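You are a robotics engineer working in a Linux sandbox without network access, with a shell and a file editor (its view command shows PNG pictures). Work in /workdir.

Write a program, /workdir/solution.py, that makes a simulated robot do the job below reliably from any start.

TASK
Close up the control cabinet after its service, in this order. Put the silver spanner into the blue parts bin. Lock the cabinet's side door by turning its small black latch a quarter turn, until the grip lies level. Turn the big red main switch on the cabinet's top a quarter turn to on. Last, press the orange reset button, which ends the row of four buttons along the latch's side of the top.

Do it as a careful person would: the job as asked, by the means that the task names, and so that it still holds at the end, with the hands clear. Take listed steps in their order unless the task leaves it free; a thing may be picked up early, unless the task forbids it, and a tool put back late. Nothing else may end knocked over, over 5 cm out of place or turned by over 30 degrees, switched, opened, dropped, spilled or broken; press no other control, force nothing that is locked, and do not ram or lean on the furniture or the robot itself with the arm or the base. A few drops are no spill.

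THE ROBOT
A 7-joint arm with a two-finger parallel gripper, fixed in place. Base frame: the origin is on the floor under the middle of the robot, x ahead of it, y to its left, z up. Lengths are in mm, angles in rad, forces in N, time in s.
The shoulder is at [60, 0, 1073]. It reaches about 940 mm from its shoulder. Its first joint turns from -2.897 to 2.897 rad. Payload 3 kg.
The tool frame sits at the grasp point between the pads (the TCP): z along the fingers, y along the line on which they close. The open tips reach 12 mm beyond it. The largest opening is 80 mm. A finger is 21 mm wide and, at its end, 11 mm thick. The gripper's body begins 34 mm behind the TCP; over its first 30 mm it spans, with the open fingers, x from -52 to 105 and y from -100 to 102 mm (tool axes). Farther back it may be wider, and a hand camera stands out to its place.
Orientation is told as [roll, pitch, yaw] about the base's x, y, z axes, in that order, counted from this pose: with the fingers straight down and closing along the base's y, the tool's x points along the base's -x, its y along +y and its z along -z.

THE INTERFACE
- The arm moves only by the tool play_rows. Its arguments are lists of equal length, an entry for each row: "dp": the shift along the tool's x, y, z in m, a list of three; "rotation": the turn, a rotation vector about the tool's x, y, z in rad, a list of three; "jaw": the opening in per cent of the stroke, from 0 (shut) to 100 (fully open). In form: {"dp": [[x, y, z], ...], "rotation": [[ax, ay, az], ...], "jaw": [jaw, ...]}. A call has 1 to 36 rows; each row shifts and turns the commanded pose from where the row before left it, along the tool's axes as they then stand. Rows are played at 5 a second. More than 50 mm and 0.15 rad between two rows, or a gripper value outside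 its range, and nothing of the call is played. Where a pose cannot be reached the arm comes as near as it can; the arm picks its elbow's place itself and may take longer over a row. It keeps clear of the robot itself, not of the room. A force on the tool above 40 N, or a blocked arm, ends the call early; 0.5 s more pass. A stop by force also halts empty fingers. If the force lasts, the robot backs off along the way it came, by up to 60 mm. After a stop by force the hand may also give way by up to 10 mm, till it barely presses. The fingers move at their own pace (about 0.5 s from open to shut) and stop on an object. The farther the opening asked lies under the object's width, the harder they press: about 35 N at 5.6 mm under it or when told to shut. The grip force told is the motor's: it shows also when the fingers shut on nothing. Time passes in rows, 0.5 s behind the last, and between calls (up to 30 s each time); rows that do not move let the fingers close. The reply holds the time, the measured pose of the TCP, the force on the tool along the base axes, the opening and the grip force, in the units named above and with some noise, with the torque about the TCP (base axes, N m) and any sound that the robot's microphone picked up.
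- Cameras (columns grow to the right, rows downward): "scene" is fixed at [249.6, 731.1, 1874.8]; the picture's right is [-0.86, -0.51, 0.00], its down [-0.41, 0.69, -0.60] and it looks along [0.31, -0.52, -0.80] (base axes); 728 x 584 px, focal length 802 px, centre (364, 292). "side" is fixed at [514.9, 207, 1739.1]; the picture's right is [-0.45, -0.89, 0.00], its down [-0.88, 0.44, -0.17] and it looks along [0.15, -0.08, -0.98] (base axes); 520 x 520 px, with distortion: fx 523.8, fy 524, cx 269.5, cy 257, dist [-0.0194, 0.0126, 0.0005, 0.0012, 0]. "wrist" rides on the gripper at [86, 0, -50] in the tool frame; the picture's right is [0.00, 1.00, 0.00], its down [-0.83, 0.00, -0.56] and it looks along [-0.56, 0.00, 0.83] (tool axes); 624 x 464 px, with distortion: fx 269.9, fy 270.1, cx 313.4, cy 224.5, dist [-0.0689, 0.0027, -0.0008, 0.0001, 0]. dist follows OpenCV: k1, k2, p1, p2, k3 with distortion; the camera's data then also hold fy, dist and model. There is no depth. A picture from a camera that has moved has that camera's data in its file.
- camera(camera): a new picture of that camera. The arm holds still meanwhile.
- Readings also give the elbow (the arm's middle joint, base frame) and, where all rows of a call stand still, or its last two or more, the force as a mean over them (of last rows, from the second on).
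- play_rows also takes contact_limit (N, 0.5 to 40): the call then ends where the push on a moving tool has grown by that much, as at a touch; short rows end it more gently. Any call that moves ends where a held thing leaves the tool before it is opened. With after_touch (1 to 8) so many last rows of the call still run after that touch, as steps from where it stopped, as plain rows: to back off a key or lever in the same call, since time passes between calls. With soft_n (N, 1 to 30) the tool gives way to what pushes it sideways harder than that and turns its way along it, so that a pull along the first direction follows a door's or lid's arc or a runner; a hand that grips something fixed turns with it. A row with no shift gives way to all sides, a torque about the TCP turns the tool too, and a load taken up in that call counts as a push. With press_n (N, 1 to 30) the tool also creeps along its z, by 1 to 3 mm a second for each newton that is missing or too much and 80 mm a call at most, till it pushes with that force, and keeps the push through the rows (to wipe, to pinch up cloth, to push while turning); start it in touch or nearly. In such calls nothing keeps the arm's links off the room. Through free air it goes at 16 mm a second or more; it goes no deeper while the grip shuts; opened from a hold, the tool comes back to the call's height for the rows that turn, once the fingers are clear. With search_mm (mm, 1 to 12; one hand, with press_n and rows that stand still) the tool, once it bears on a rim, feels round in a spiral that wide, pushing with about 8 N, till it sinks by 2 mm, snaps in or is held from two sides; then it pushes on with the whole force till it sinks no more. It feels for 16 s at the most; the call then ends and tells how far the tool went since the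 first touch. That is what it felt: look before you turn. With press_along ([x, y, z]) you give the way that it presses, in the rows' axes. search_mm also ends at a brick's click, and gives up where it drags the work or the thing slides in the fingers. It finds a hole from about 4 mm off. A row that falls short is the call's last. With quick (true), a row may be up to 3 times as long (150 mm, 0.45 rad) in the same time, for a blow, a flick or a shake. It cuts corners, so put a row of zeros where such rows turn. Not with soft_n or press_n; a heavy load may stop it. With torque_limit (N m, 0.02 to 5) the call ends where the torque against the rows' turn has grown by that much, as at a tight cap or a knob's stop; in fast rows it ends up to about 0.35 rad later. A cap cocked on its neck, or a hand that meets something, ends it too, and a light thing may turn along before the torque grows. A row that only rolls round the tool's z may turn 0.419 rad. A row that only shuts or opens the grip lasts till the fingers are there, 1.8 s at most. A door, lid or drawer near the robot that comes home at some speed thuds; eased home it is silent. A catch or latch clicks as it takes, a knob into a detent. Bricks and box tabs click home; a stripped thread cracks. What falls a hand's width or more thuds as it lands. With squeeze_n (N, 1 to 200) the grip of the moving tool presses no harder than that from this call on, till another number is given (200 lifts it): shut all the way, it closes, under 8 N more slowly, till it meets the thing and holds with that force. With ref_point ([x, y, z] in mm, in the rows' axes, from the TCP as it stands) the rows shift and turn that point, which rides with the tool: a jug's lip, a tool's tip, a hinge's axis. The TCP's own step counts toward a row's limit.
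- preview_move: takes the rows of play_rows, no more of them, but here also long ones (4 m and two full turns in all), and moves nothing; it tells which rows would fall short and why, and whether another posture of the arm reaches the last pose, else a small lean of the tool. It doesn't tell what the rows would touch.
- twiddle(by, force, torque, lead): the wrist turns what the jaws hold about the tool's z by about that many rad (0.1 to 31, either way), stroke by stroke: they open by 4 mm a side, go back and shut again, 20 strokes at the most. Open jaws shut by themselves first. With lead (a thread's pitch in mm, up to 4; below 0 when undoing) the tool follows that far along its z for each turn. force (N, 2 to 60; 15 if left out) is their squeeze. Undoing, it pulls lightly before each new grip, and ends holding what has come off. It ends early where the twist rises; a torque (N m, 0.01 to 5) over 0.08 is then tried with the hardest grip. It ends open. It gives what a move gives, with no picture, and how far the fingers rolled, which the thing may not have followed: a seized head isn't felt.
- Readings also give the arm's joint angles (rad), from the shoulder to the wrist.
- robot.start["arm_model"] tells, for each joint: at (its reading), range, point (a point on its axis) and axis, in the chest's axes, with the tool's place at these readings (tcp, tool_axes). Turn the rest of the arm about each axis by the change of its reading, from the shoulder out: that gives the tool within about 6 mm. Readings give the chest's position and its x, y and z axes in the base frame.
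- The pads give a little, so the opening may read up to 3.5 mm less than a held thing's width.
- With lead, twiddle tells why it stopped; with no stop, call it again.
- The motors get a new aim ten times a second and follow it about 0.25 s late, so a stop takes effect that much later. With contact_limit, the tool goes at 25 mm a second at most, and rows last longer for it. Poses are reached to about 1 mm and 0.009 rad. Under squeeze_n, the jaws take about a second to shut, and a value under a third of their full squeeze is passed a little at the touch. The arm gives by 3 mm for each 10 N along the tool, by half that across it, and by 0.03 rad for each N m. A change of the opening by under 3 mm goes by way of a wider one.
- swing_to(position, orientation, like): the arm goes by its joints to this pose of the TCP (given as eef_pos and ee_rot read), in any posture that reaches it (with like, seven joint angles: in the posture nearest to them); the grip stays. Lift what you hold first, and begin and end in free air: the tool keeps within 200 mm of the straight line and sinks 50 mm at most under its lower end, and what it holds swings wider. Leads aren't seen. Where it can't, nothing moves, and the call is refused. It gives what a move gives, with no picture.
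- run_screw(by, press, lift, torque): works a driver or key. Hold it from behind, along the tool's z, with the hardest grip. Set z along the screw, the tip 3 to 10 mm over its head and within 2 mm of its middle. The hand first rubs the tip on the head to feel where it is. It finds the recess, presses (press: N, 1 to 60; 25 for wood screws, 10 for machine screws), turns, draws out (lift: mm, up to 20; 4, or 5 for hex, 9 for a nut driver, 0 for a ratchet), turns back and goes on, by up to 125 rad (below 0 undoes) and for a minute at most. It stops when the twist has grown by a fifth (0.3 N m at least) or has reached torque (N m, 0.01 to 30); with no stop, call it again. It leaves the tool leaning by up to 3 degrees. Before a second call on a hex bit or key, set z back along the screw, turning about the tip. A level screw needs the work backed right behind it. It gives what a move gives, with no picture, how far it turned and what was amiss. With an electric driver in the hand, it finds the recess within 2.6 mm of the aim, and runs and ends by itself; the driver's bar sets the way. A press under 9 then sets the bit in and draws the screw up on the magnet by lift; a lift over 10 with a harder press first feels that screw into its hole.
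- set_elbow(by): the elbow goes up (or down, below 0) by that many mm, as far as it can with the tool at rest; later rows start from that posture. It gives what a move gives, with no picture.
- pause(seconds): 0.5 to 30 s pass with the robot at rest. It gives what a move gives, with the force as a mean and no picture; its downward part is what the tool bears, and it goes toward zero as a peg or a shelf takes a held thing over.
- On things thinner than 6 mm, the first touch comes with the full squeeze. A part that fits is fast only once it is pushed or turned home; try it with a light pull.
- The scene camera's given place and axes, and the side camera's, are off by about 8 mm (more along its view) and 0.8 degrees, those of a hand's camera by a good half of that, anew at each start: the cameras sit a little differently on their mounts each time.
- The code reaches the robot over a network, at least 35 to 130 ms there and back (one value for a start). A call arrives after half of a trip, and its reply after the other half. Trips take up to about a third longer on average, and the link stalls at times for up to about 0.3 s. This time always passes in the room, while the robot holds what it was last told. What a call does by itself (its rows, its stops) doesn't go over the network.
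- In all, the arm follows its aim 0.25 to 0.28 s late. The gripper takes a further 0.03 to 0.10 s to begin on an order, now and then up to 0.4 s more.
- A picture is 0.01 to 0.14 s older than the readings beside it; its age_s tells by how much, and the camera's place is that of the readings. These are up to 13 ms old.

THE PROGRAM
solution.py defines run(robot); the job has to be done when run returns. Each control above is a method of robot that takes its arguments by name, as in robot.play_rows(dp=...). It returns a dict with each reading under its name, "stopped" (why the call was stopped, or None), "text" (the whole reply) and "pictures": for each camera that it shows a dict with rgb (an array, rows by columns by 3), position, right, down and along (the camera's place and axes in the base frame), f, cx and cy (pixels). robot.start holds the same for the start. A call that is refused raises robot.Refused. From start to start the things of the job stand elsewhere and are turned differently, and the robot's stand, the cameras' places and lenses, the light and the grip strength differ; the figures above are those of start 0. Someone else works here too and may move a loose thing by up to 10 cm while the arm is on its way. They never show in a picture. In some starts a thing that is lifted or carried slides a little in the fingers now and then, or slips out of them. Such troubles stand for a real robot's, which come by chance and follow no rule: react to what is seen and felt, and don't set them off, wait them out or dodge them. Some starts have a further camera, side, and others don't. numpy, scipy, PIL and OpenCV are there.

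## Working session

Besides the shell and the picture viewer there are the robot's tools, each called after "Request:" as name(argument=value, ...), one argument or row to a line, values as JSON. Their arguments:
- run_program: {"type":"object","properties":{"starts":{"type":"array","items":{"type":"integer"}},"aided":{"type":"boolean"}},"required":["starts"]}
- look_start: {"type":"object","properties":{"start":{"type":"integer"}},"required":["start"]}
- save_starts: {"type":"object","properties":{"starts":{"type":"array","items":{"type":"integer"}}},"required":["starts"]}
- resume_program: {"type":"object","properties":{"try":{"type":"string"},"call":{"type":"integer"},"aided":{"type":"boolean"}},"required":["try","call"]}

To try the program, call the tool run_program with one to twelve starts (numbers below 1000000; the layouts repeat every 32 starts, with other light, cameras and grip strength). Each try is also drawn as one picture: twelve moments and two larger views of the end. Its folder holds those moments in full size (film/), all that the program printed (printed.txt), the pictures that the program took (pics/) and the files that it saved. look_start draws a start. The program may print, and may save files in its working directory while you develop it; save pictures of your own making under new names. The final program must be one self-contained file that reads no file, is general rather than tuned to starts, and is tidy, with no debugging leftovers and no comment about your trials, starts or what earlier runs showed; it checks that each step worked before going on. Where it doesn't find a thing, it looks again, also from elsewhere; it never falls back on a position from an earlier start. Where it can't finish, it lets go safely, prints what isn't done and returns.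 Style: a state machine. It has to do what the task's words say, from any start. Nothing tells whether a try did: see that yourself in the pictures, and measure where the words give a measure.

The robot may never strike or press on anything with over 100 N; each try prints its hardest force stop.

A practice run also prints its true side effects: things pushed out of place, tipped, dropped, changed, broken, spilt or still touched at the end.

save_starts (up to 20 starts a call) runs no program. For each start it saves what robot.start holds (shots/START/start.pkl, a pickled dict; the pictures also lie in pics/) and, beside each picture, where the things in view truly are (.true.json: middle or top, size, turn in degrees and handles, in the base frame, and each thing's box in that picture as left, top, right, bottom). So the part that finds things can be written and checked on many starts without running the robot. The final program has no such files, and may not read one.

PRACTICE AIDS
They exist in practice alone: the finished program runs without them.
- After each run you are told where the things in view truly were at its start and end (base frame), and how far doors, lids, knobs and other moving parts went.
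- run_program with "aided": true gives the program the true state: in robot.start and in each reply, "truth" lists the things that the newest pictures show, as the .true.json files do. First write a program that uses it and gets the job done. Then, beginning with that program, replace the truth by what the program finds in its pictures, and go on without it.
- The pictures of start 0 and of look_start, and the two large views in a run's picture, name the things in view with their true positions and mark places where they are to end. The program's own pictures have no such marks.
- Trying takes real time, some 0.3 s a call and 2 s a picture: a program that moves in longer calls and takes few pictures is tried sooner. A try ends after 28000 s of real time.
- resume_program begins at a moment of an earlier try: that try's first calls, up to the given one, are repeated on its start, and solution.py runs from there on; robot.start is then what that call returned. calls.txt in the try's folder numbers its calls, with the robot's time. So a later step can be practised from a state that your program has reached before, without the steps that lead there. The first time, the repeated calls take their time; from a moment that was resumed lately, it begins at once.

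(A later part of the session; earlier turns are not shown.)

```bash
cd /workdir; cat src/a_head.py src/b_arm.py src/c_see.py
```

```text
"""Close up the control cabinet: stow the spanner, lock the door, switch on, press reset.

Lengths are in mm and poses are 4 x 4 matrices. Once the cabinet is found, all work is
done in the cabinet frame: origin on the top under the main switch, x across the top away
from the latch's door, y along the rows of buttons toward the free end of the top, z up.
"""
import contextlib
import functools
import itertools
import warnings
from collections import Counter, namedtuple
from enum import Enum, auto

import cv2
import numpy as np
from scipy.optimize import least_squares
from scipy.spatial.transform import Rotation

# ---------------------------------------------------------------- shapes of the things

LAMPS = [(colour, side * 95, y) for side in (-1, 1)
         for colour, y in (("red", 8), ("yellow", 58), ("green", 108))]
LAMP_HEIGHT, LAMP_RADIUS = 9.5, 14
LABELS = [(side * 59.1, y, 19.05, 13.5) for side in (-1, 1) for y in (-35.9, 8.2, 58.3, 108.4)]
LABELS.append((0, -53.9, 36.1, 7))
RESET_BUTTON = (-95, -36, 16)
TOP_X, TOP_Y = (-128, 141), (-76, 547)
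BIN_RIM, BIN_FOOT, BIN_HEIGHT = (75, 117.5), (70, 112), 125
SPANNER_RING, SPANNER_HEAD, SPANNER_THICKNESS = (-76, 10.5), (72, 14), 6
SPANNER_SHANK = [(-67, 6), (0, 6.4), (35, 7.3), (60, 9.3)]


class Unfinished(Exception):
    """The job cannot be carried on; the message says why."""


# ---------------------------------------------------------------- geometry

def shift(x=0.0, y=0.0, z=0.0):
    pose = np.eye(4)
    pose[:3, 3] = x, y, z
    return pose


def spin(vector):
    pose = np.eye(4)
    pose[:3, :3] = Rotation.from_rotvec(vector).as_matrix()
    return pose


def turn(axis, degrees):
    return spin(np.eye(3)["xyz".index(axis)] * np.radians(degrees))


def flat(x, y, yaw):
    """A place on the top, turned by yaw degrees."""
    return shift(x, y) @ turn("z", yaw)


FINGERS_DOWN = np.diag([-1.0, 1.0, -1.0, 1.0])


def hand_pose(x, y, z, yaw, lean=0):
    """Fingers down and leaning toward yaw, with the hand camera behind them."""
    return shift(x, y, z) @ turn("z", yaw) @ turn("y", -lean) @ FINGERS_DOWN


def heading(poses):
    """The yaw (rad) that is left of a hand's pose when it is tipped back to fingers down."""
    return np.arctan2(-poses[..., 1, 0] - poses[..., 0, 1], poses[..., 1, 1] - poses[..., 0, 0])


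def apply(pose, points):
    return np.asarray(points, float) @ pose[:3, :3].T + pose[:3, 3]


def difference(a, b):
    """Shift (outer axes) and rotation vector (axes of a) that lead from pose a to pose b."""
    return b[:3, 3] - a[:3, 3], Rotation.from_matrix(a[:3, :3].T @ b[:3, :3]).as_rotvec()


def distance(a, b):
    return np.linalg.norm(a[..., :3, 3] - b[..., :3, 3], axis=-1)


def between(a, b, step, angle):
    """Evenly spaced poses after a, up to and including b."""
    move, rotation = difference(a, b)
    count = int(max(1, np.ceil(np.linalg.norm(move) / step), np.ceil(np.linalg.norm(rotation) / angle)))
    return [shift(*move * k / count) @ a @ spin(rotation * k / count) for k in range(1, count + 1)]


def corners(half_x, half_y, z=0.0):
    return np.array([(half_x, half_y, z), (-half_x, half_y, z), (-half_x, -half_y, z), (half_x, -half_y, z)])


def on_top(points, inset):
    return ((points[..., 0] > TOP_X[0] + inset) & (points[..., 0] < TOP_X[1] - inset)
            & (points[..., 1] > TOP_Y[0] + inset) & (points[..., 1] < TOP_Y[1] - inset))


def grid(*axes):
    return np.stack(np.meshgrid(*axes, indexing="ij"), -1)


# ---------------------------------------------------------------- the arm

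WRIST_BEHIND_TCP, WRIST_OFFSET, STRETCH = 207, 88, 708


class Kinematics:
    """The arm's model, for many sets of joint angles at once (base frame)."""

    def __init__(self, start):
        model, chest = start["arm_model"], np.array(start["chest position"])
        self.rest, self.limits = np.array(model["at"]), np.array(model["range"])
        self.points, self.axes = np.array(model["point"]) + chest, np.array(model["axis"])
        self.axes /= np.linalg.norm(self.axes, axis=1)[:, None]
        self.tool = shift(*np.array(model["tcp"]) + chest)
        self.tool[:3, :3] = np.transpose(model["tool_axes"])
        self.shoulder = self.points[1]

    def forward(self, joints):
        """The tool's poses, and a point on each joint's axis with its direction."""
        pose, points, axes = np.tile(np.eye(4), (len(joints), 1, 1)), [], []
        for i, (point, axis) in enumerate(zip(self.points, self.axes)):
            points.append(pose[:, :3, :3] @ point + pose[:, :3, 3])
            axes.append(pose[:, :3, :3] @ axis)
            angle, cross = (joints[:, i] - self.rest[i])[:, None, None], np.cross(np.eye(3), axis)
            pose[:, :3, :3] = pose[:, :3, :3] @ (
                np.eye(3) + np.sin(angle) * cross + (1 - np.cos(angle)) * (cross @ cross))
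            pose[:, :3, 3] = points[-1] - pose[:, :3, :3] @ point
        return pose @ self.tool, np.stack(points, 1), np.stack(axes, 1)

    def inverse(self, goals, seeds, rounds=40):
        """Joint angles for the goals, and whether they reach them with room at the joints' ends."""
        joints = np.array(seeds, float)
        low, high = self.limits[:, 0] + 0.2, self.limits[:, 1] - 0.2
        low[3] = 0.75
        for _ in range(rounds):
            pose, points, axes = self.forward(joints)
            twist = Rotation.from_matrix(goals[..., :3, :3] @ pose[:, :3, :3].transpose(0, 2, 1))
            error = np.hstack([(goals[..., :3, 3] - pose[:, :3, 3]) / 300, twist.as_rotvec()])
            jacobian = np.concatenate([np.cross(axes, pose[:, None, :3, 3] - points) / 300, axes], 2)
            damping = np.eye(6) * (1e-4 + 0.05 * (error ** 2).sum(1))[:, None, None]
            change = jacobian @ np.linalg.solve(jacobian.transpose(0, 2, 1) @ jacobian + damping, error[..., None])
            joints = joints + change[..., 0]
            inside = ((joints > low) & (joints < high)).all(1)
            joints = np.clip(joints, low, high)
        return joints, inside & (np.linalg.norm(error, axis=1) < 0.003)

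    def wrist(self, goals):
        return goals[:, :3, 3] - WRIST_BEHIND_TCP * goals[:, :3, 2] - self.shoulder

    def within_reach(self, goals):
        wrist = self.wrist(goals)
        along = (wrist * goals[:, :3, 2]).sum(1)
        across = np.linalg.norm(np.cross(wrist, goals[:, :3, 2]), axis=1)
        return np.hypot(along, across - WRIST_OFFSET) < STRETCH

    def roll(self, goals):
        """About where the last joint stands for goals with the fingers more or less down."""
        wrist, middle = self.wrist(goals), self.limits[6].mean()
        return (np.arctan2(wrist[:, 1], wrist[:, 0]) - heading(goals) - middle + np.pi) % (2 * np.pi) - np.pi + middle

    def overhand(self, goals):
        """Elbow-up postures for such goals."""
        wrist = self.wrist(goals)
        seeds = np.tile([0, 0.5, 0, 1.7, 0, 0.8, 0], (len(goals), 1))
        seeds[:, 0], seeds[:, 6] = np.arctan2(wrist[:, 1], wrist[:, 0]), self.roll(goals)
        return self.inverse(goals, seeds, 25)

    def beside(self, goal):
        """An elbow-up posture for a goal with the fingers about level and pointing to the arm's right, or None."""
        wrist = self.wrist(goal[None])[0]
        joints, reached = self.inverse(goal[None], [[np.arctan2(wrist[1], wrist[0]), 0.4, 0.1, 2.2, -1.5, 1.6, 1.1]])
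        return joints[0] if reached[0] else None

    def balls(self, joints):
        """Centres and radii of balls that cover the forearm and the wrist."""
        pose, points, axes = self.forward(joints)
        wrist, along, side = points[:, 4], axes[:, 4], axes[:, 5]
        balls = [(wrist + side * s - along * a, r) for s, a, r in (
            (0, 0, 52), (40, 0, 52), (75, 0, 52), (80, 60, 42), (75, 120, 40), (45, 180, 45), (0, 260, 60))]
        balls += [(pose[:, :3, 3] - pose[:, :3, 2] * back, 45) for back in (160, 207, 245)]
        return np.stack([centre for centre, _ in balls], 1), np.array([r for _, r in balls])


def measured_pose(reading):
    pose = shift(*reading["eef_pos"])
    pose[:3, :3] = Rotation.from_euler("xyz", reading["ee_rot"]).as_matrix()
    return pose @ FINGERS_DOWN


class Arm:
    """Moves the tool through poses given in the working frame."""

    def __init__(self, robot):
        self.robot, self.reading = robot, robot.start
        self.model = Kinematics(robot.start)
        self.frame = np.eye(4)
        self.commanded = measured_pose(robot.start)
        self.jaw = 80
        self.clicks = 0

    @property
    def pose(self):
        return np.linalg.inv(self.frame) @ self.commanded

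    @property
    def opening(self):
        return self.reading["opening"]

    def note(self, reading, goal=None):
        """Takes in a reply, and tells whether the move ran to its end."""
        self.reading = reading
        self.clicks += any(line.startswith("heard") and "click" in line for line in reading["text"].split("\n"))
        arrived = not reading["stopped"] and "out of reach" not in reading["text"]
        self.commanded = measured_pose(reading)
        if arrived and goal is not None:
            # Under load the arm gives, and the next rows still start from where it was sent.
            if distance(self.frame @ goal, self.commanded) < 2 or np.linalg.norm(reading["ft_force"]) > 3:
                self.commanded = self.frame @ goal
        return arrived

    def rows(self, poses):
        steps = [np.linalg.inv(a) @ b for a, b in zip([self.pose] + poses, poses)]
        return {"dp": [(step[:3, 3] / 1000).tolist() for step in steps],
                "rotation": [Rotation.from_matrix(step[:3, :3]).as_rotvec().tolist() for step in steps],
                "jaw": [self.jaw / 0.8] * len(steps)}

    def follow(self, poses, **options):
        """Plays the poses as rows and comes to rest. False if the arm was stopped or fell short."""
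        poses = list(poses) + [poses[-1]]
        for i in range(0, len(poses), 36):
            part = poses[i:i + 36]
            reply = self.robot.play_rows(**self.rows(part), **options)
            if not self.note(reply, None if "press_n" in options else part[-1]):
                return False
        return True

    def move(self, goal, step=35, angle=0.12, **options):
        """A straight move, corrected once if it ends beside the goal."""
        arrived = self.follow(between(self.pose, goal, step, angle), **options)
        if arrived and "press_n" not in options and distance(self.pose, goal) > 1:
            return self.follow([goal], **options)
        return arrived

    def grip(self, opening, **options):
        """Sets the fingers and waits till they are there or have stopped on something."""
        self.jaw = opening
        for count in range(4):
            before = self.opening
            self.move(self.pose, **options)
            if abs(self.opening - opening) < 1.5 or (count and abs(self.opening - before) < 0.7):
                return

    def carry(self, goal):
        """The way to the goal with the fingers down, turning round the side that the last joint allows."""
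        start = self.pose
        yaw_a, yaw_b = heading(start), heading(goal)
        roll_a, roll_b = self.model.roll(self.frame @ np.array([start, goal]))
        yaw_b += 2 * np.pi * np.round((roll_a - roll_b - yaw_b + yaw_a) / (2 * np.pi))
        move, rotation = difference(start, goal @ spin([0, 0, yaw_b - yaw_a]))
        count = int(1 + max(np.linalg.norm(move) / 20, (np.linalg.norm(rotation) + abs(yaw_b - yaw_a)) / 0.11))
        return np.array([shift(*move * t) @ start @ spin(rotation * t) @ spin([0, 0, (yaw_a - yaw_b) * t])
                         for t in np.linspace(0, 1, count + 1)])

    def posture(self, goal):
        """An elbow-up posture for the goal, or None."""
        joints, reached = self.model.overhand(self.frame @ goal[None])
        return joints[0] if reached[0] else None

    def swing(self, goal, joints):
        """Goes by the joints to the goal, in the given posture."""
        pose = self.frame @ goal @ FINGERS_DOWN
        with warnings.catch_warnings():
            warnings.simplefilter("ignore")
            angles = Rotation.from_matrix(pose[:3, :3]).as_euler("xyz")
        try:
            reply = self.robot.swing_to(position=pose[:3, 3].tolist(), orientation=angles.tolist(),
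                                        like=joints.tolist())
        except self.robot.Refused:
            return False
        return self.note(reply, goal) and self.move(goal)


# ---------------------------------------------------------------- pictures

class View:
    """One picture, with its camera placed in the working frame."""

    def __init__(self, picture):
        self.rgb = np.ascontiguousarray(picture["rgb"])
        self.lens = np.array([[picture["f"], 0, picture["cx"]],
                              [0, picture.get("fy", picture["f"]), picture["cy"]], [0, 0, 1]], float)
        self.dist = np.array(picture.get("dist", np.zeros(5)), float)
        left, _, right = np.linalg.svd(np.column_stack([picture["right"], picture["down"], picture["along"]]))
        self.given = shift(*picture["position"])
        self.given[:3, :3] = left @ right
        self.pose = self.given
        self.grey = self.rgb.astype(np.float32).mean(2)
        smooth = cv2.GaussianBlur(self.rgb.astype(np.float32), (0, 0), 0.6)
        self.blue = (smooth[..., 2] - smooth[..., :2].max(2)) / (smooth[..., 2] + 15)

    def place(self, frame, mount):
        """Puts the camera into a frame, corrected by its mount's shift (mm) and turn (mrad)."""
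        self.pose = np.linalg.inv(frame) @ self.given @ shift(*mount[:3]) @ spin(mount[3:] / 1000)

    def project(self, points):
        local = (np.asarray(points, float) - self.pose[:3, 3]) @ self.pose[:3, :3]
        depth = np.maximum(local[..., 2], 1e-6)
        x, y = np.clip(local[..., 0] / depth, -3, 3), np.clip(local[..., 1] / depth, -3, 3)
        k1, k2, p1, p2, k3 = self.dist
        r2 = np.minimum(x * x + y * y, 3.5)
        gain = 1 + r2 * (k1 + r2 * (k2 + r2 * k3))
        bent = np.stack([x * gain + 2 * p1 * x * y + p2 * (r2 + 2 * x * x),
                         y * gain + p1 * (r2 + 2 * y * y) + 2 * p2 * x * y], -1)
        return bent * self.lens.diagonal()[:2] + self.lens[:2, 2]

    def shows(self, pixels):
        """Which pixels lie in the part of the hand camera's picture that the fingers leave free."""
        limit = self.rgb.shape[1] - 4, self.lens[1, 2] + 0.2 * self.lens[1, 1]
        return ((pixels > 3) & (pixels < limit)).all(-1)

    def rays(self, pixels):
        ideal = cv2.undistortPointsIter(np.reshape(pixels, (-1, 1, 2)).astype(float), self.lens, self.dist,
                                        None, None, (3, 30, 1e-9))[:, 0]
        return np.column_stack([ideal, np.ones(len(ideal))]) @ self.pose[:3, :3].T


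def sample(image, pixels):
    """The image's values at any array of pixel positions; zero outside the picture."""
    pixels = np.asarray(pixels, np.float32)
    table = pixels.reshape(len(pixels), -1, 2)
    return cv2.remap(image, table, None, cv2.INTER_LINEAR).reshape(pixels.shape[:-1])


def find_edges(view, image, points, tangents, outward, reach, least):
    """Looks across model edges for the strongest outward rise of the image, within reach pixels.

    Returns which edges were found, where they lie in the picture, and their normals there."""
    pixels = view.project(points)
    along = view.project(points + tangents) - pixels
    along /= np.linalg.norm(along, axis=1)[:, None] + 1e-9
    normals = along[:, ::-1] * [1, -1]
    normals *= np.sign(((view.project(points + outward) - pixels) * normals).sum(1))[:, None]
    steps = np.arange(-reach - 1, reach + 1.01, 0.25)
    strip = (pixels[:, None, None] + normals[:, None, None] * steps[:, None, None]
             + along[:, None, None] * np.arange(-2, 3)[:, None])
    profile = sample(image, strip).mean(2)
    rise = profile[:, 8:] - profile[:, :-8]
    best, rows = rise[:, 1:-1].argmax(1) + 1, np.arange(len(points))
    before, peak, after = (rise[rows, best + k] for k in (-1, 0, 1))
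    offset = steps[4 + best] + 0.25 * np.clip((before - after) / (2 * (before - 2 * peak + after) - 1e-6), -1, 1)
    border = reach + 4
    inside = ((pixels > border) & (pixels < np.array(image.shape[::-1]) - border)).all(1)
    found = inside & (peak > least) & (peak >= before) & (peak >= after)
    return found, pixels + normals * offset[:, None], normals


# ---------------------------------------------------------------- finding the cabinet

def colour_spots(view):
    """Centres and areas of compact green, yellow and red spots."""
    hsv = cv2.cvtColor(cv2.GaussianBlur(view.rgb, (0, 0), 0.7), cv2.COLOR_RGB2HSV_FULL).astype(np.float32)
    hue, saturation, value = hsv[..., 0] * 360 / 256, hsv[..., 1] / 255, hsv[..., 2] / 255
    hues = {"green": (hue > 135) & (hue < 195), "yellow": (hue > 28) & (hue < 64), "red": (hue > 330) | (hue < 10)}
    spots = {}
    for colour, levels in (("green", (0.25, 0.45)), ("yellow", (0.4, 0.55, 0.7)), ("red", (0.3, 0.5))):
        rows = []
        for level in levels:
            mask = hues[colour] & (saturation > level) & (value > 0.25)
            _, _, stats, centres = cv2.connectedComponentsWithStats(mask.astype(np.uint8))
            for (_, _, width, height, area), centre in zip(stats[1:], centres[1:]):
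                compact = 25 < area < 12000 and area > 0.55 * width * height and 0.3 < width / height < 3.3
                if compact and all(np.hypot(*centre - row[:2]) > 3 for row in rows):
                    rows.append((*centre, area))
        spots[colour] = np.reshape(rows, (-1, 3))
    return spots


def spot_cabinet(view):
    """Finds the pattern of coloured buttons in one picture.

    Returns the cabinet's pose in the view's frame and the matched (button, pixel) pairs, or None."""
    seen = {}
    for colour, spots in colour_spots(view).items():
        if len(spots):
            rays = view.rays(spots[:, :2])
            down = rays[:, 2] < -0.25
            # Where each ray is at unit depth under the camera, and the depth at which a button looks that big.
            depth = -rays[:, 2] * view.lens[0, 0] * LAMP_RADIUS * np.sqrt(np.pi / spots[:, 2])
            seen[colour] = ((rays[:, 0] + 1j * rays[:, 1]) / -rays[:, 2])[down], depth[down], spots[down, :2]
    lamps = [(colour, complex(x, y)) for colour, x, y in LAMPS if colour in seen and len(seen[colour][0])]
    best, best_score = None, 0
    for (colour_a, a), (colour_b, b) in itertools.combinations(lamps, 2):
        if a.real == b.real:
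            continue
        at_a, at_b = (part.ravel() for part in np.meshgrid(seen[colour_a][0], seen[colour_b][0]))
        scale = (at_b - at_a + 1e-9) / (b - a)
        origin = at_a - scale * a
        misses, nearest = [], []
        for colour, lamp in lamps:
            places, depth, _ = seen[colour]
            miss = abs((origin + scale * lamp)[:, None] - places) / abs(scale)[:, None]
            miss[abs(np.log(depth * abs(scale)[:, None])) > 0.6] = np.inf
            misses.append(miss.min(1))
            nearest.append(miss.argmin(1))
        scores = np.clip(1 - (np.array(misses) / 9) ** 2, 0, 1)
        i = scores.sum(0).argmax()
        if scores[:, i].sum() > best_score:
            best_score = scores[:, i].sum()
            best = [(lamp, seen[colour][0][k[i]], seen[colour][2][k[i]])
                    for (colour, lamp), k, score in zip(lamps, nearest, scores[:, i]) if score > 0]
    if best_score < 4.2:
        return None
    scale, origin = np.polyfit([lamp for lamp, _, _ in best], [place for _, place, _ in best], 1)
    centre = view.pose[:3, 3] + np.array([origin.real, origin.imag, -1]) / abs(scale) - [0, 0, LAMP_HEIGHT]
    pairs = [((lamp.real, lamp.imag, LAMP_HEIGHT), pixel) for lamp, _, pixel in best]
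    return shift(*centre) @ turn("z", np.angle(scale, deg=True)), pairs


def label_edges():
    points, outward = [], []
    for (x, y, half_x, half_y), side, part in itertools.product(LABELS, (-1, 1), (-0.5, 0.5)):
        points += [(x + side * half_x, y + part * half_y, -1), (x + part * half_x, y + side * half_y, -1)]
        outward += [(side, 0, 0), (0, side, 0)]
    return np.array(points, float), np.cross([0, 0, 1.0], outward), np.array(outward, float)


def calibrate(views, rough):
    """Fits the cabinet's pose and the hand camera's mount to the buttons, then to the labels' edges.

    Returns both, or None if too little of the panel fits."""
    spread = np.array([40, 40, 40, 5, 5, 5, 5, 9, 9, 9])

    def place(x):
        frame = rough @ shift(*x[:3]) @ turn("z", x[3])
        for view in views:
            view.place(frame, x[4:])
        return frame, x[4:]

    def solve(x, misfit, noise):
        def residuals(x):
            place(x)
            return np.concatenate(misfit() + [x / spread * noise * 0.5])
        x = least_squares(residuals, x, loss="soft_l1", f_scale=noise, x_scale=spread).x
        place(x)
        return x

    def button_misfit():
        return [(view.project(buttons) - pixels).ravel() for view, buttons, pixels in sightings]

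    def label_misfit():
        return [((view.project(points) - at) * normals).sum(1)[found] for view, (found, at, normals) in zip(views, edges)]

    sightings = [(view, *map(np.array, zip(*found[1]))) for view in views if (found := spot_cabinet(view))]
    if len(sightings) < 2:
        return None
    x = solve(np.zeros(len(spread)), button_misfit, 1.0)
    points, tangents, outward = label_edges()
    for reach in (4, 2, 1.5):
        edges = [find_edges(view, view.grey, points, tangents, outward, reach, 15) for view in views]
        x = solve(x, label_misfit, 0.2)
    return place(x) if sum((abs(misfit) < 0.6).sum() >= 30 for misfit in label_misfit()) >= 3 else None
```

```bash
cd /workdir; cat src/d_things.py src/e_plan.py
```

```text
# ---------------------------------------------------------------- finding the bin

def bin_edges():
    """Points on the bin's rim and upright edges, their directions, and the normals of the two faces there."""
    rim, foot = corners(BIN_RIM[0] - 0.7, BIN_RIM[1] - 0.7, BIN_HEIGHT), corners(*BIN_FOOT)
    walls = np.array([(0, 1, -0.04), (-1, 0, -0.04), (0, -1, -0.04), (1, 0, -0.04)])
    edges = []
    for i in range(4):
        for a, b, other in ((rim[i], rim[(i + 1) % 4], (0, 0, 1)), (rim[i], foot[i], walls[i - 1])):
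            length = np.linalg.norm(b - a)
            edges += [(a + (b - a) * s / length, (b - a) / length, walls[i], other) for s in np.arange(10, length - 12, 10)]
    return map(np.array, zip(*edges))


def bin_outline(view, pose):
    """Which of the bin's edge points are on its outline in that view, and in the picture."""
    points, _, face_a, face_b = bin_edges()
    sight = apply(np.linalg.inv(pose), view.pose[:3, 3]) - points
    return ((sight * face_a).sum(1) * (sight * face_b).sum(1) < 0) & view.shows(view.project(apply(pose, points)))


def bin_gone(view, place):
    """Whether the view shows that the bin is not at that place."""
    pose, (points, _, face_a, face_b) = flat(*place), bin_edges()
    inner, outer = (sample(view.blue, view.project(apply(pose, points + depth * (face_a + face_b))))
                    for depth in (-6, 6))
    fits = (inner - np.maximum(outer, 0) > 0.15)[bin_outline(view, pose)]
    return len(fits) >= 12 and fits.mean() < 0.3


def fit_bin(views, place):
    """Pulls the bin's outline onto the blue edges.

    Returns its place (x, y, yaw), the share of the outline's points in view that fit, and their number."""
    points, tangents, face_a, face_b = bin_edges()

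    def misfit(place):
        outline = apply(flat(*place), points)
        return np.concatenate([((view.project(outline) - at) * normals).sum(1)[found] for view, found, at, normals in edges])

    for reach in (12, 6, 3):
        pose, edges, expected = flat(*place), [], 0
        for view in views:
            outline = bin_outline(view, pose)
            found, at, normals = find_edges(view, -np.maximum(view.blue, 0), apply(pose, points), tangents @ pose[:3, :3].T,
                                            (face_a + face_b) @ pose[:3, :3].T, reach, 0.04)
            edges.append((view, found & outline, at, normals))
            expected += outline.sum()
        before = np.array(place, float)
        place = least_squares(lambda x: np.concatenate([misfit(x), (x - before) * 0.1]), before,
                              loss="cauchy", f_scale=reach / 3).x
    return place, (abs(misfit(place)) < 2).sum() / max(expected, 12), expected


def find_bin(views):
    """The bin's place (x, y, yaw), or None: tries its outline all over the top, for blue inside and none outside."""
    cell, corner = 5, np.array([-300, -50, 0])
    space = corner + cell * grid(range(125), range(155), range(28))
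    blue = []
    for view in views:
        pixels = view.project(space)
        blue.append(np.where(view.shows(pixels), np.clip(sample(view.blue, pixels), 0.1, 0.5), np.nan).ravel())
    points, _, face_a, face_b = bin_edges()
    centres = grid(np.arange(*TOP_X, 10), np.arange(130, TOP_Y[1] - 20, 10), [0]).reshape(-1, 3)
    guesses = []
    for yaw in range(0, 180, 6):
        sides = [apply(turn("z", yaw), points + depth * (face_a + face_b)) + centres[:, None] for depth in (-7, 7)]
        inner, outer = (np.ravel_multi_index(np.round((side - corner) / cell).astype(int).T, space.shape[:3]) for side in sides)
        match = sum(np.nansum(part[inner] - part[outer], 0) for part in blue)
        guesses.append((match.max(), (*centres[match.argmax(), :2], yaw)))
    fits = [fit_bin(views, guess) for _, guess in sorted(guesses, reverse=True)[:6]]
    place, support, _ = max(fits, key=lambda fit: fit[1] * np.sqrt(fit[2]))
    return place if support > 0.55 else None


# ---------------------------------------------------------------- finding the spanner

# Points about 2 mm apart on an outline and its normals there, as complex numbers, and its height over the top.
Outline = namedtuple("Outline", "points normals height")


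def flat_outline():
    along = np.arange(SPANNER_SHANK[0][0] + 2, SPANNER_SHANK[-1][0], 2)
    half = np.interp(along, *zip(*SPANNER_SHANK))
    points, normals = [along + 1j * half, along - 1j * half], [np.full(2 * len(along), 1j)]
    for centre, radius, first, last in ((*SPANNER_RING, 40, 320), (SPANNER_RING[0], 7, 0, 360),
                                        (*SPANNER_HEAD, 50, 135), (*SPANNER_HEAD, 225, 310)):
        arc = np.exp(1j * np.arange(np.radians(first), np.radians(last), 2 / radius))
        points.append(centre + radius * arc)
        normals.append(arc)
    return Outline(np.concatenate(points), np.concatenate(normals), 4.0)


def bar_outline(ends, half_width, height):
    along, across = np.arange(ends[0] + 3, ends[1] - 2, 1.5), np.arange(-3, 3.1, 1.5) * 1j
    points = [along + 1j * half_width, along - 1j * half_width, across + ends[0], across + ends[1]]
    return Outline(np.concatenate(points), np.repeat([1j, 1], [2 * len(along), 2 * len(across)]), height)


def edge_on_outline():
    """A thin bar. Lines that run on beyond its ends count against it, as their normals lie across those wanted."""
    bar = bar_outline((-87, 87), SPANNER_THICKNESS / 2, 16.0)
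    beyond = (np.outer([-1, 1], np.arange(94, 124, 3)) + 1j * SPANNER_THICKNESS * np.array([[[-0.5]], [[0.5]]])).ravel()
    return Outline(np.append(bar.points, beyond), np.append(bar.normals, np.full(len(beyond), 1.8)), bar.height)


LYING_FLAT, ON_EDGE = flat_outline(), edge_on_outline()
Sighting = namedtuple("Sighting", "place outline fit share")


def plain_ground(points):
    """Which points lie off the top's borders, its labels and its controls."""
    x, y = points[..., 0], points[..., 1]
    plain = (abs(x - TOP_X[0] + 13) > 16) & (abs(x - TOP_X[1]) > 4) & (abs(y - TOP_Y[1]) > 7)
    plain &= (y > TOP_Y[0] + 4) & (np.maximum(abs(x), abs(y)) > 38)
    for centre_x, centre_y, half_x, half_y in LABELS:
        plain &= (abs(x - centre_x) > half_x + 3) | (abs(y - centre_y) > half_y + 3)
        plain &= np.hypot(abs(x) - 95, y - centre_y) > LAMP_RADIUS + 4
    return plain


def edge_field(views, plane, visible):
    """How clearly the views show an edge at each point of a 1 mm grid, with twice its normal's angle as phase.

    Also returns which points were seen at all."""
    field, seen = np.zeros(plane.shape[:2], complex), np.zeros(plane.shape[:2])
    for view in views:
        pixels = view.project(plane)
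        image = np.log(cv2.GaussianBlur(sample(view.grey, pixels), (0, 0), 0.8) + 20)
        slope_x, slope_y = np.gradient(image)
        slope = slope_x + 1j * slope_y
        weight = visible(view, pixels) / np.linalg.norm(plane - view.pose[:3, 3], axis=-1) ** 2
        field += weight * slope ** 2 / (abs(slope) ** 2 + 0.03 ** 2)
        seen += weight
    return field / (seen + 1e-12), seen > 0


def best_fit(field, seen, outline, places):
    """Of the places (row, column, degrees), the one where the outline fits the edge field best.

    Returns it with the mean fit of the part that was seen, and that part's share of the outline."""
    phase = np.exp(1j * np.radians(places[:, 2:]))
    at, wanted = places[:, :1] + 1j * places[:, 1:2] + outline.points * phase, (outline.normals * phase) ** 2
    real, imag, share = (sample(part.astype(np.float32), np.stack([at.imag, at.real], -1))
                         for part in (field.real, field.imag, seen))
    fit, share = (real * wanted.real + imag * wanted.imag).mean(1), share.mean(1)
    best = fit.argmax()
    return places[best], fit[best] / max(share[best], 0.1), share[best]


def rough_places(field, outline, allowed):
    """Places (row, column, degrees) in the allowed cells where the edge field looks most like the outline."""
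    coarse = [cv2.GaussianBlur(part.astype(np.float32), (0, 0), 1.3)[::2, ::2] for part in (field.real, field.imag)]
    guesses, half = [], int(abs(outline.points).max() / 2) + 1
    for yaw in range(0, 360, 3):
        phase = np.exp(1j * np.radians(yaw))
        kernel = np.zeros((2 * half + 1, 2 * half + 1), complex)
        cells = np.round(outline.points * phase / 2) + half * (1 + 1j)
        np.add.at(kernel, (cells.real.astype(int), cells.imag.astype(int)), (outline.normals * phase) ** 2)
        match = sum(cv2.filter2D(image, -1, part.astype(np.float32), borderType=cv2.BORDER_CONSTANT)
                    for image, part in zip(coarse, (kernel.real, kernel.imag))) * allowed[::2, ::2]
        i, j = np.unravel_index(match.argmax(), match.shape)
        guesses.append((match[i, j], (2 * i, 2 * j, yaw)))
    return [guess for _, guess in sorted(guesses, reverse=True)[:6]]


def find_spanner(views, bin_place, outline=LYING_FLAT, near=None):
    """The spanner's best place (x, y, yaw) on the top, how well it fits, and how much of it is in view."""
    plane = grid(np.arange(TOP_X[0] - 80, TOP_X[1] + 70), np.arange(TOP_Y[0], TOP_Y[1] + 40), [outline.height])[:, :, 0]
    origin = plane[0, 0] * [1, 1, 0]
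    rim, foot = corners(BIN_RIM[0] + 4, BIN_RIM[1] + 4, BIN_HEIGHT + 2), corners(BIN_FOOT[0] + 4, BIN_FOOT[1] + 4)
    ends = apply(flat(*bin_place), np.concatenate([rim, foot]))
    body = np.linspace(ends[:, None], ends[None], 12).reshape(-1, 3)

    def visible(view, pixels):
        ahead = body[(body - view.pose[:3, 3]) @ view.pose[:3, 2] > 15]
        shadow = np.zeros(view.grey.shape, np.float32)
        if len(ahead):
            cv2.fillConvexPoly(shadow, cv2.convexHull(view.project(ahead).astype(np.int32)), 1)
        behind = plane + (plane - view.pose[:3, 3]) * outline.height / (view.pose[2, 3] - outline.height)
        return plain_ground(behind) & view.shows(pixels) & (sample(shadow, pixels) == 0)

    field, seen = edge_field(views, plane, visible)
    guesses = rough_places(field, outline, on_top(plane, -5)) if near is None else [near - origin]
    around = grid(np.arange(-4, 4.1), np.arange(-4, 4.1), np.arange(-3, 3.1, 0.5)).reshape(-1, 3)
    place, fit, share = best_fit(field, seen, outline, np.concatenate([around + guess for guess in guesses]))
    return Sighting(place + origin, outline, fit, share)


def spanner_in_bin(view, bin_place):
    """Whether something long, slim and not blue shows inside the bin."""
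    pose = flat(*bin_place)
    floor = grid(np.arange(-BIN_FOOT[0], BIN_FOOT[0]), np.arange(-BIN_FOOT[1], BIN_FOOT[1]), [8.0])[:, :, 0]
    eye = apply(np.linalg.inv(pose), view.pose[:3, 3])
    at_rim = floor + (eye - floor) * (BIN_HEIGHT - 8) / (eye[2] - 8)
    pixels = view.project(apply(pose, floor))
    inside = view.shows(pixels) & (abs(at_rim[..., :2]) < np.subtract(BIN_RIM, 4)).all(-1)
    if not inside.any():
        return False
    blue = sample(view.blue, pixels)
    pale = (inside & (blue < 0.55 * np.median(blue[inside]))).astype(np.uint8)
    contours, _ = cv2.findContours(cv2.morphologyEx(pale, cv2.MORPH_CLOSE, np.ones((7, 7))),
                                   cv2.RETR_EXTERNAL, cv2.CHAIN_APPROX_SIMPLE)
    sizes = [sorted(cv2.minAreaRect(contour)[1]) for contour in contours]
    return any(6 < width < 60 and length > 80 for width, length in sizes)


# ---------------------------------------------------------------- reading the latch and the switch

# A grip's face: origin on the pivot, z into the cabinet, x along the grip before it is turned.
Grip = namedtuple("Grip", "face outline")
LATCH_HALF_WIDTH = 5
LATCH = Grip(shift(-178, -26, -130) @ turn("y", 90) @ turn("z", 180), bar_outline((-23, 22), LATCH_HALF_WIDTH, 0))
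SWITCH = Grip(hand_pose(0, 0, 48, 135), bar_outline((-18, 26), 6, 0))


def read_grip(view, grip):
    """How far the grip stands turned (degrees), or None if it is not to be made out."""
    steps = np.arange(-45.0, 46)
    plane = apply(grip.face, grid(steps, steps, [0])[:, :, 0])
    field, seen = edge_field([view], plane, lambda view, pixels: sample(np.ones_like(view.grey), pixels) > 0.99)
    places = grid(np.arange(41, 49.1), np.arange(41, 49.1), np.arange(-20, 110.1)).reshape(-1, 3)
    place, fit, _ = best_fit(field, seen, grip.outline, places)
    return place[2] if fit > 0.35 else None


# ---------------------------------------------------------------- planning the moves on the top

SAFE_HEIGHT = 215
GRASP_OPENING, RELEASE_OPENING = 30, 40


def box_points(xs, ys, zs, spacing=11):
    """Points on the surface of a box, given its range along each axis."""
    axes = [np.linspace(a, b, int(np.ceil(abs(b - a) / spacing)) + 1) for a, b in (xs, ys, zs)]
    points = grid(*axes).reshape(-1, 3)
    return points[((points == points.min(0)) | (points == points.max(0))).any(1)]


def finger_points(opening):
    inner = opening / 2
    finger = np.concatenate([box_points((-10.5, 10.5), (inner, inner + 11), (-8, 12), 7),
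                             box_points((-10.5, 10.5), (inner + 8, inner + 26), (-34, -20))])
    return np.concatenate([finger, finger * [1, -1, 1]])


HAND_POINTS = np.concatenate([
    box_points((-22, 22), (-102, 102), (-70, -34)), box_points((-32, 32), (-102, 102), (-105, -70), 14),
    box_points((-52, -30), (-18, 18), (-80, -42)), box_points((70, 112), (-17, 17), (-80, -42)),
    box_points((30, 70), (-10, 10), (-100, -62)), box_points((-45, 45), (-45, 45), (-160, -100), 15),
    box_points((-32, 32), (-90, 90), (-150, -105), 16)])
SPANNER_POINTS = np.concatenate([box_points((-87, 60), (-10, 10), (0, 7)), box_points((60, 87), (-15, 15), (0, 7))])
FIXTURES = [  # centre x, y, half sizes and height
    (0, 0, 33, 33, 12), (0, 0, 25, 25, 52), (-95, 36, 15, 87, 13), (95, 36, 15, 87, 13),
    (-95, -36, 16, 16, 18), (95, -36, 16, 16, 18), (120, 520, 45, 45, 95), (0, 680, 200, 100, 900)]


class Relief:
    """Heights of everything on the top, grown by a margin. Straight above it the way is free."""

    CELL, ORIGIN, SHAPE = 2, np.array([-500, -350]), (500, 600)

    def __init__(self, bin_place, margin):
        self.heights = np.zeros(self.SHAPE, np.float32)
        blocks = [(shift(x, y), *sizes) for x, y, *sizes in FIXTURES]
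        for side in (-1, 1) if bin_place is not None else ():
            blocks += [(flat(*bin_place) @ shift(x=side * (BIN_RIM[0] - 4)), 4, BIN_RIM[1], BIN_HEIGHT),
                       (flat(*bin_place) @ shift(y=side * (BIN_RIM[1] - 5)), BIN_RIM[0], 5, BIN_HEIGHT)]
        for pose, half_x, half_y, height in sorted(blocks, key=lambda block: block[3]):
            cells = (apply(pose, corners(half_x + margin, half_y + margin))[:, :2] - self.ORIGIN) / self.CELL
            cv2.fillConvexPoly(self.heights, np.round(cells[:, ::-1] * 16).astype(np.int32), height + margin, shift=4)

    def under(self, points):
        cells = np.clip(np.round((points[..., :2] - self.ORIGIN) / self.CELL).astype(int), 0, np.array(self.SHAPE) - 1)
        return self.heights[cells[..., 0], cells[..., 1]]

    def room(self, poses, points):
        """For each pose, how far the points could sink before they meet something."""
        poses, result = np.reshape(poses, (-1, 4, 4)), []
        for i in range(0, len(poses), 500):
            placed = points @ poses[i:i + 500, :3, :3].transpose(0, 2, 1) + poses[i:i + 500, None, :3, 3]
            result.append((placed[..., 2] - self.under(placed)).min(1))
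        return np.concatenate(result or [[]])


def tip_height(lean):
    """The TCP's height over a surface that the leaning finger tips just touch."""
    return 12 * np.cos(np.radians(lean)) + 10.5 * abs(np.sin(np.radians(lean)))


def raised(poses, height=SAFE_HEIGHT):
    poses = np.array(poses)
    poses[..., 2, 3] = height
    return poses


def offsets(step, longest):
    """Level shifts, the shortest first."""
    table = grid(*[np.arange(-longest, longest + 1, step)] * 2, [0]).reshape(-1, 3)
    length = np.linalg.norm(table, axis=1)
    return table[length.argsort()][np.sort(length) <= longest][1:]


GRASPS = np.array([hand_pose(along, 0, tip_height(lean), yaw, lean) for along, yaw, lean in sorted(
    itertools.product(range(-48, 25, 12), (0, 180), range(-40, 41, 10)), key=lambda g: abs(g[0]) + 2 * abs(g[2]))])
PRESSES = np.array([shift(along, 0, SPANNER_THICKNESS) @ hand_pose(0, 0, 0, yaw, lean) @ shift(-10.5 * np.sign(lean), 0, -12)
                    for along, yaw, lean in sorted(
    itertools.product(range(-56, 57, 14), range(0, 360, 15), range(-40, 41, 10)), key=lambda p: abs(p[0]) + 2 * abs(p[2]))])
RIM_GRIPS = np.array([hand_pose(side * (BIN_RIM[0] - 3), along, BIN_HEIGHT - depth, yaw, lean)
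                      for lean in (0, 10, -10, 20, -20, 30, -30) for depth in (12, 4)
                      for along in (0, 30, -30, 60, -60, 85, -85) for side in (-1, 1) for yaw in (90, 270)])

BIN_MOUTH = np.array([shift(x, y) @ turn("y", roll) @ hand_pose(0, 0, 0, yaw + skew, lean) for x, y, roll, yaw, skew, lean
                      in itertools.product((-32, -16, 0, 16, 32), range(-80, 81, 20), range(-36, 37, 18), (90, 270),
                                           (-14, 0, 14), range(-40, 41, 10))])
BALL_UNDERSIDE = np.array([(r * np.cos(a), r * np.sin(a), -np.sqrt(1 - r * r))
                           for r in (0.3, 0.7, 1) for a in np.radians(range(0, 360, 24))])

Plan = namedtuple("Plan", "action pose shift", defaults=[None])


class Planner:
    """Chooses how to get the spanner into the bin. The hand comes and goes straight from above."""

    def __init__(self, arm, bin_place, margin, failed=()):
        self.arm, self.bin_place, self.margin, self.failed = arm, bin_place, margin, failed
        self.relief = Relief(bin_place, margin)

    def reachable(self, poses):
        """Which poses the arm can take, and come down to, with its wrist clear of the things."""
        model, frame = self.arm.model, self.arm.frame
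        good = model.within_reach(frame @ poses)
        for pose in self.failed:
            good &= (distance(poses, pose) > 20) | (abs(poses - pose)[:, :3, :3].max((1, 2)) > 0.3)
        if good.any():
            joints, reached = model.overhand(frame @ poses[good])
            reached &= model.inverse(frame @ raised(poses[good]), joints, 12)[1]
            reached &= (joints[:, 6] > model.limits[6, 0] + 0.45) & (joints[:, 6] < model.limits[6, 1] - 0.45)
            centres, radii = model.balls(joints)
            points = apply(np.linalg.inv(frame), centres)[:, :, None] + radii[:, None, None] * BALL_UNDERSIDE
            good[good] = reached & (points[..., 2] > self.relief.under(points)).all((1, 2))
        return good

    def free(self, poses, opening):
        """Which poses keep the hand off everything but the top under the finger tips."""
        free = self.relief.room(poses, finger_points(opening)) > -1
        free[free] = self.relief.room(poses[free], HAND_POINTS) > 5
        return free

    def grasps(self, spanner):
        """Free and reachable grasps across the shank, the steadiest first."""
        poses = flat(*spanner) @ GRASPS
        poses = poses[self.free(poses, GRASP_OPENING)]
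        return poses[self.reachable(poses)]

    def over_bin(self):
        """Poses within reach with the fingers in the bin's mouth, each as low as the hand allows."""
        poses = shift(z=BIN_HEIGHT) @ flat(*self.bin_place) @ BIN_MOUTH
        poses = poses[self.arm.model.within_reach(self.arm.frame @ poses)]
        poses[:, 2, 3] -= self.relief.room(poses, np.concatenate([HAND_POINTS, finger_points(RELEASE_OPENING)]))
        return poses[poses[:, 2, 3] < SAFE_HEIGHT - 25]

    def release(self, held, start):
        """The pose that brings the spanner, held so in the tool's frame, gently into the bin, and its cost."""
        poses = self.over_bin.copy()
        local = np.linalg.inv(flat(*self.bin_place)) @ poses @ held
        body = corners(87, 15, 3) @ local[:, :3, :3].transpose(0, 2, 1) + local[:, None, :3, 3]
        lift = np.maximum(18 - body[..., 2].min(1), 0)
        poses[:, 2, 3] += lift
        slack = (BIN_FOOT - abs(body[..., :2])).min((1, 2))
        twist = abs(self.arm.model.roll(self.arm.frame @ poses) - self.arm.model.roll(self.arm.frame @ start[None]))
        cost = (local[:, 2, 3] + 0.5 * body[..., 2].min(1) + 1.5 * lift + 2 * np.maximum(30 - slack, 0)
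                + 8 * twist + 40 * (1 + poses[:, 2, 2]))
        order = [i for i in cost.argsort() if slack[i] > 12]
        for i in range(0, len(order), 60):
            reached = self.reachable(poses[order[i:i + 60]])
            if reached.any():
                best = order[i + reached.argmax()]
                return poses[best], cost[best]
        return None, np.inf

    def grasp(self, spanner, choice=1):
        """The best grasp from which the spanner can be put into the bin, if there are that many to choose from."""
        poses = self.grasps(spanner)
        if len(poses) < choice:
            return None
        poses = poses[:16]
        costs = [self.release(np.linalg.inv(pose) @ flat(*spanner), pose)[1] + 0.4 * np.hypot(*pose[:2, 3] - spanner[:2])
                 + 70 * np.hypot(*pose[:2, 2]) for pose in poses]
        return Plan(State.GRASP, poses[np.argmin(costs)]) if min(costs) < np.inf else None

    def drag(self, spanner):
        """The shortest slide of the spanner, under the shut finger tips, to where it can be grasped."""
        presses = flat(*spanner) @ PRESSES
        presses = presses[self.free(presses, 0)]
        presses = presses[self.reachable(presses)][:80]
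        tight, body = Relief(self.bin_place, 3), apply(flat(*spanner), SPANNER_POINTS)
        touching, roomy = tight.under(body) > 0, Planner(self.arm, self.bin_place, 2 * self.margin - 5)
        for way in offsets(10, 130) if len(presses) else []:
            path = np.linspace(way / 8, way, 8)
            if not on_top(np.add(spanner, way), 40) or tight.under(body[~touching] + path[:, None]).any():
                continue
            if roomy.free(shift(*way) @ flat(*spanner) @ GRASPS, GRASP_OPENING).sum() < 4:
                continue
            poses = presses[on_top(presses[:, :3, 3] + way, 10)]
            for part in path:
                poses = poses[self.free(shift(*part) @ poses, 0)]
            poses = poses[self.reachable(shift(*way) @ poses)]
            if len(poses) and roomy.grasp(spanner + way, 4):
                return Plan(State.DRAG, poses[0], way)
        return None

    def rim_grip(self, way):
        """A grip on a long wall of the bin by which it can be slid that way."""
        poses = flat(*self.bin_place) @ RIM_GRIPS
        poses = poses[self.relief.room(poses, HAND_POINTS) > 0]
        poses = poses[self.reachable(poses)]
        poses = poses[Planner(self.arm, self.bin_place + way, self.margin).reachable(shift(*way) @ poses)]
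        return Plan(State.SLIDE_BIN, poses[0], way) if len(poses) else None

    def make_room(self, spanner):
        """The shortest slide of the bin that frees the spanner."""
        fixed = Relief(None, 10)
        foot = apply(flat(*self.bin_place), box_points(*[(-half, half) for half in BIN_RIM], (0, 0)))
        body = apply(np.linalg.inv(flat(*self.bin_place)) @ flat(*spanner), SPANNER_POINTS)
        for way in offsets(15, 135):
            path = np.linspace(way / 8, way, 8)[:, None]
            inside = (abs(body - apply(turn("z", -self.bin_place[2]), path))[..., :2] < BIN_FOOT).all(-1)
            if not on_top(self.bin_place + way, 55) or inside.any() or fixed.under(foot + path).any():
                continue
            if Planner(self.arm, self.bin_place + way, self.margin).grasp(spanner, 4) and (plan := self.rim_grip(way)):
                return plan
        return None


def planners(arm, bin_place, failed):
    """Planners in order of preference: away from poses that have failed, and with a wide margin."""
    return (Planner(arm, bin_place, margin, avoid) for avoid in ([failed, []] if failed else [[]]) for margin in (10, 5))


def plan_for(arm, bin_place, spanner, failed):
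    """The least intrusive next step toward grasping the spanner."""
    for planner in planners(arm, bin_place, failed):
        if not planner.reachable(planner.over_bin[::7]).any():
            continue
        if plan := planner.grasp(spanner) or planner.drag(spanner) or planner.make_room(spanner):
            return plan
    return None
```

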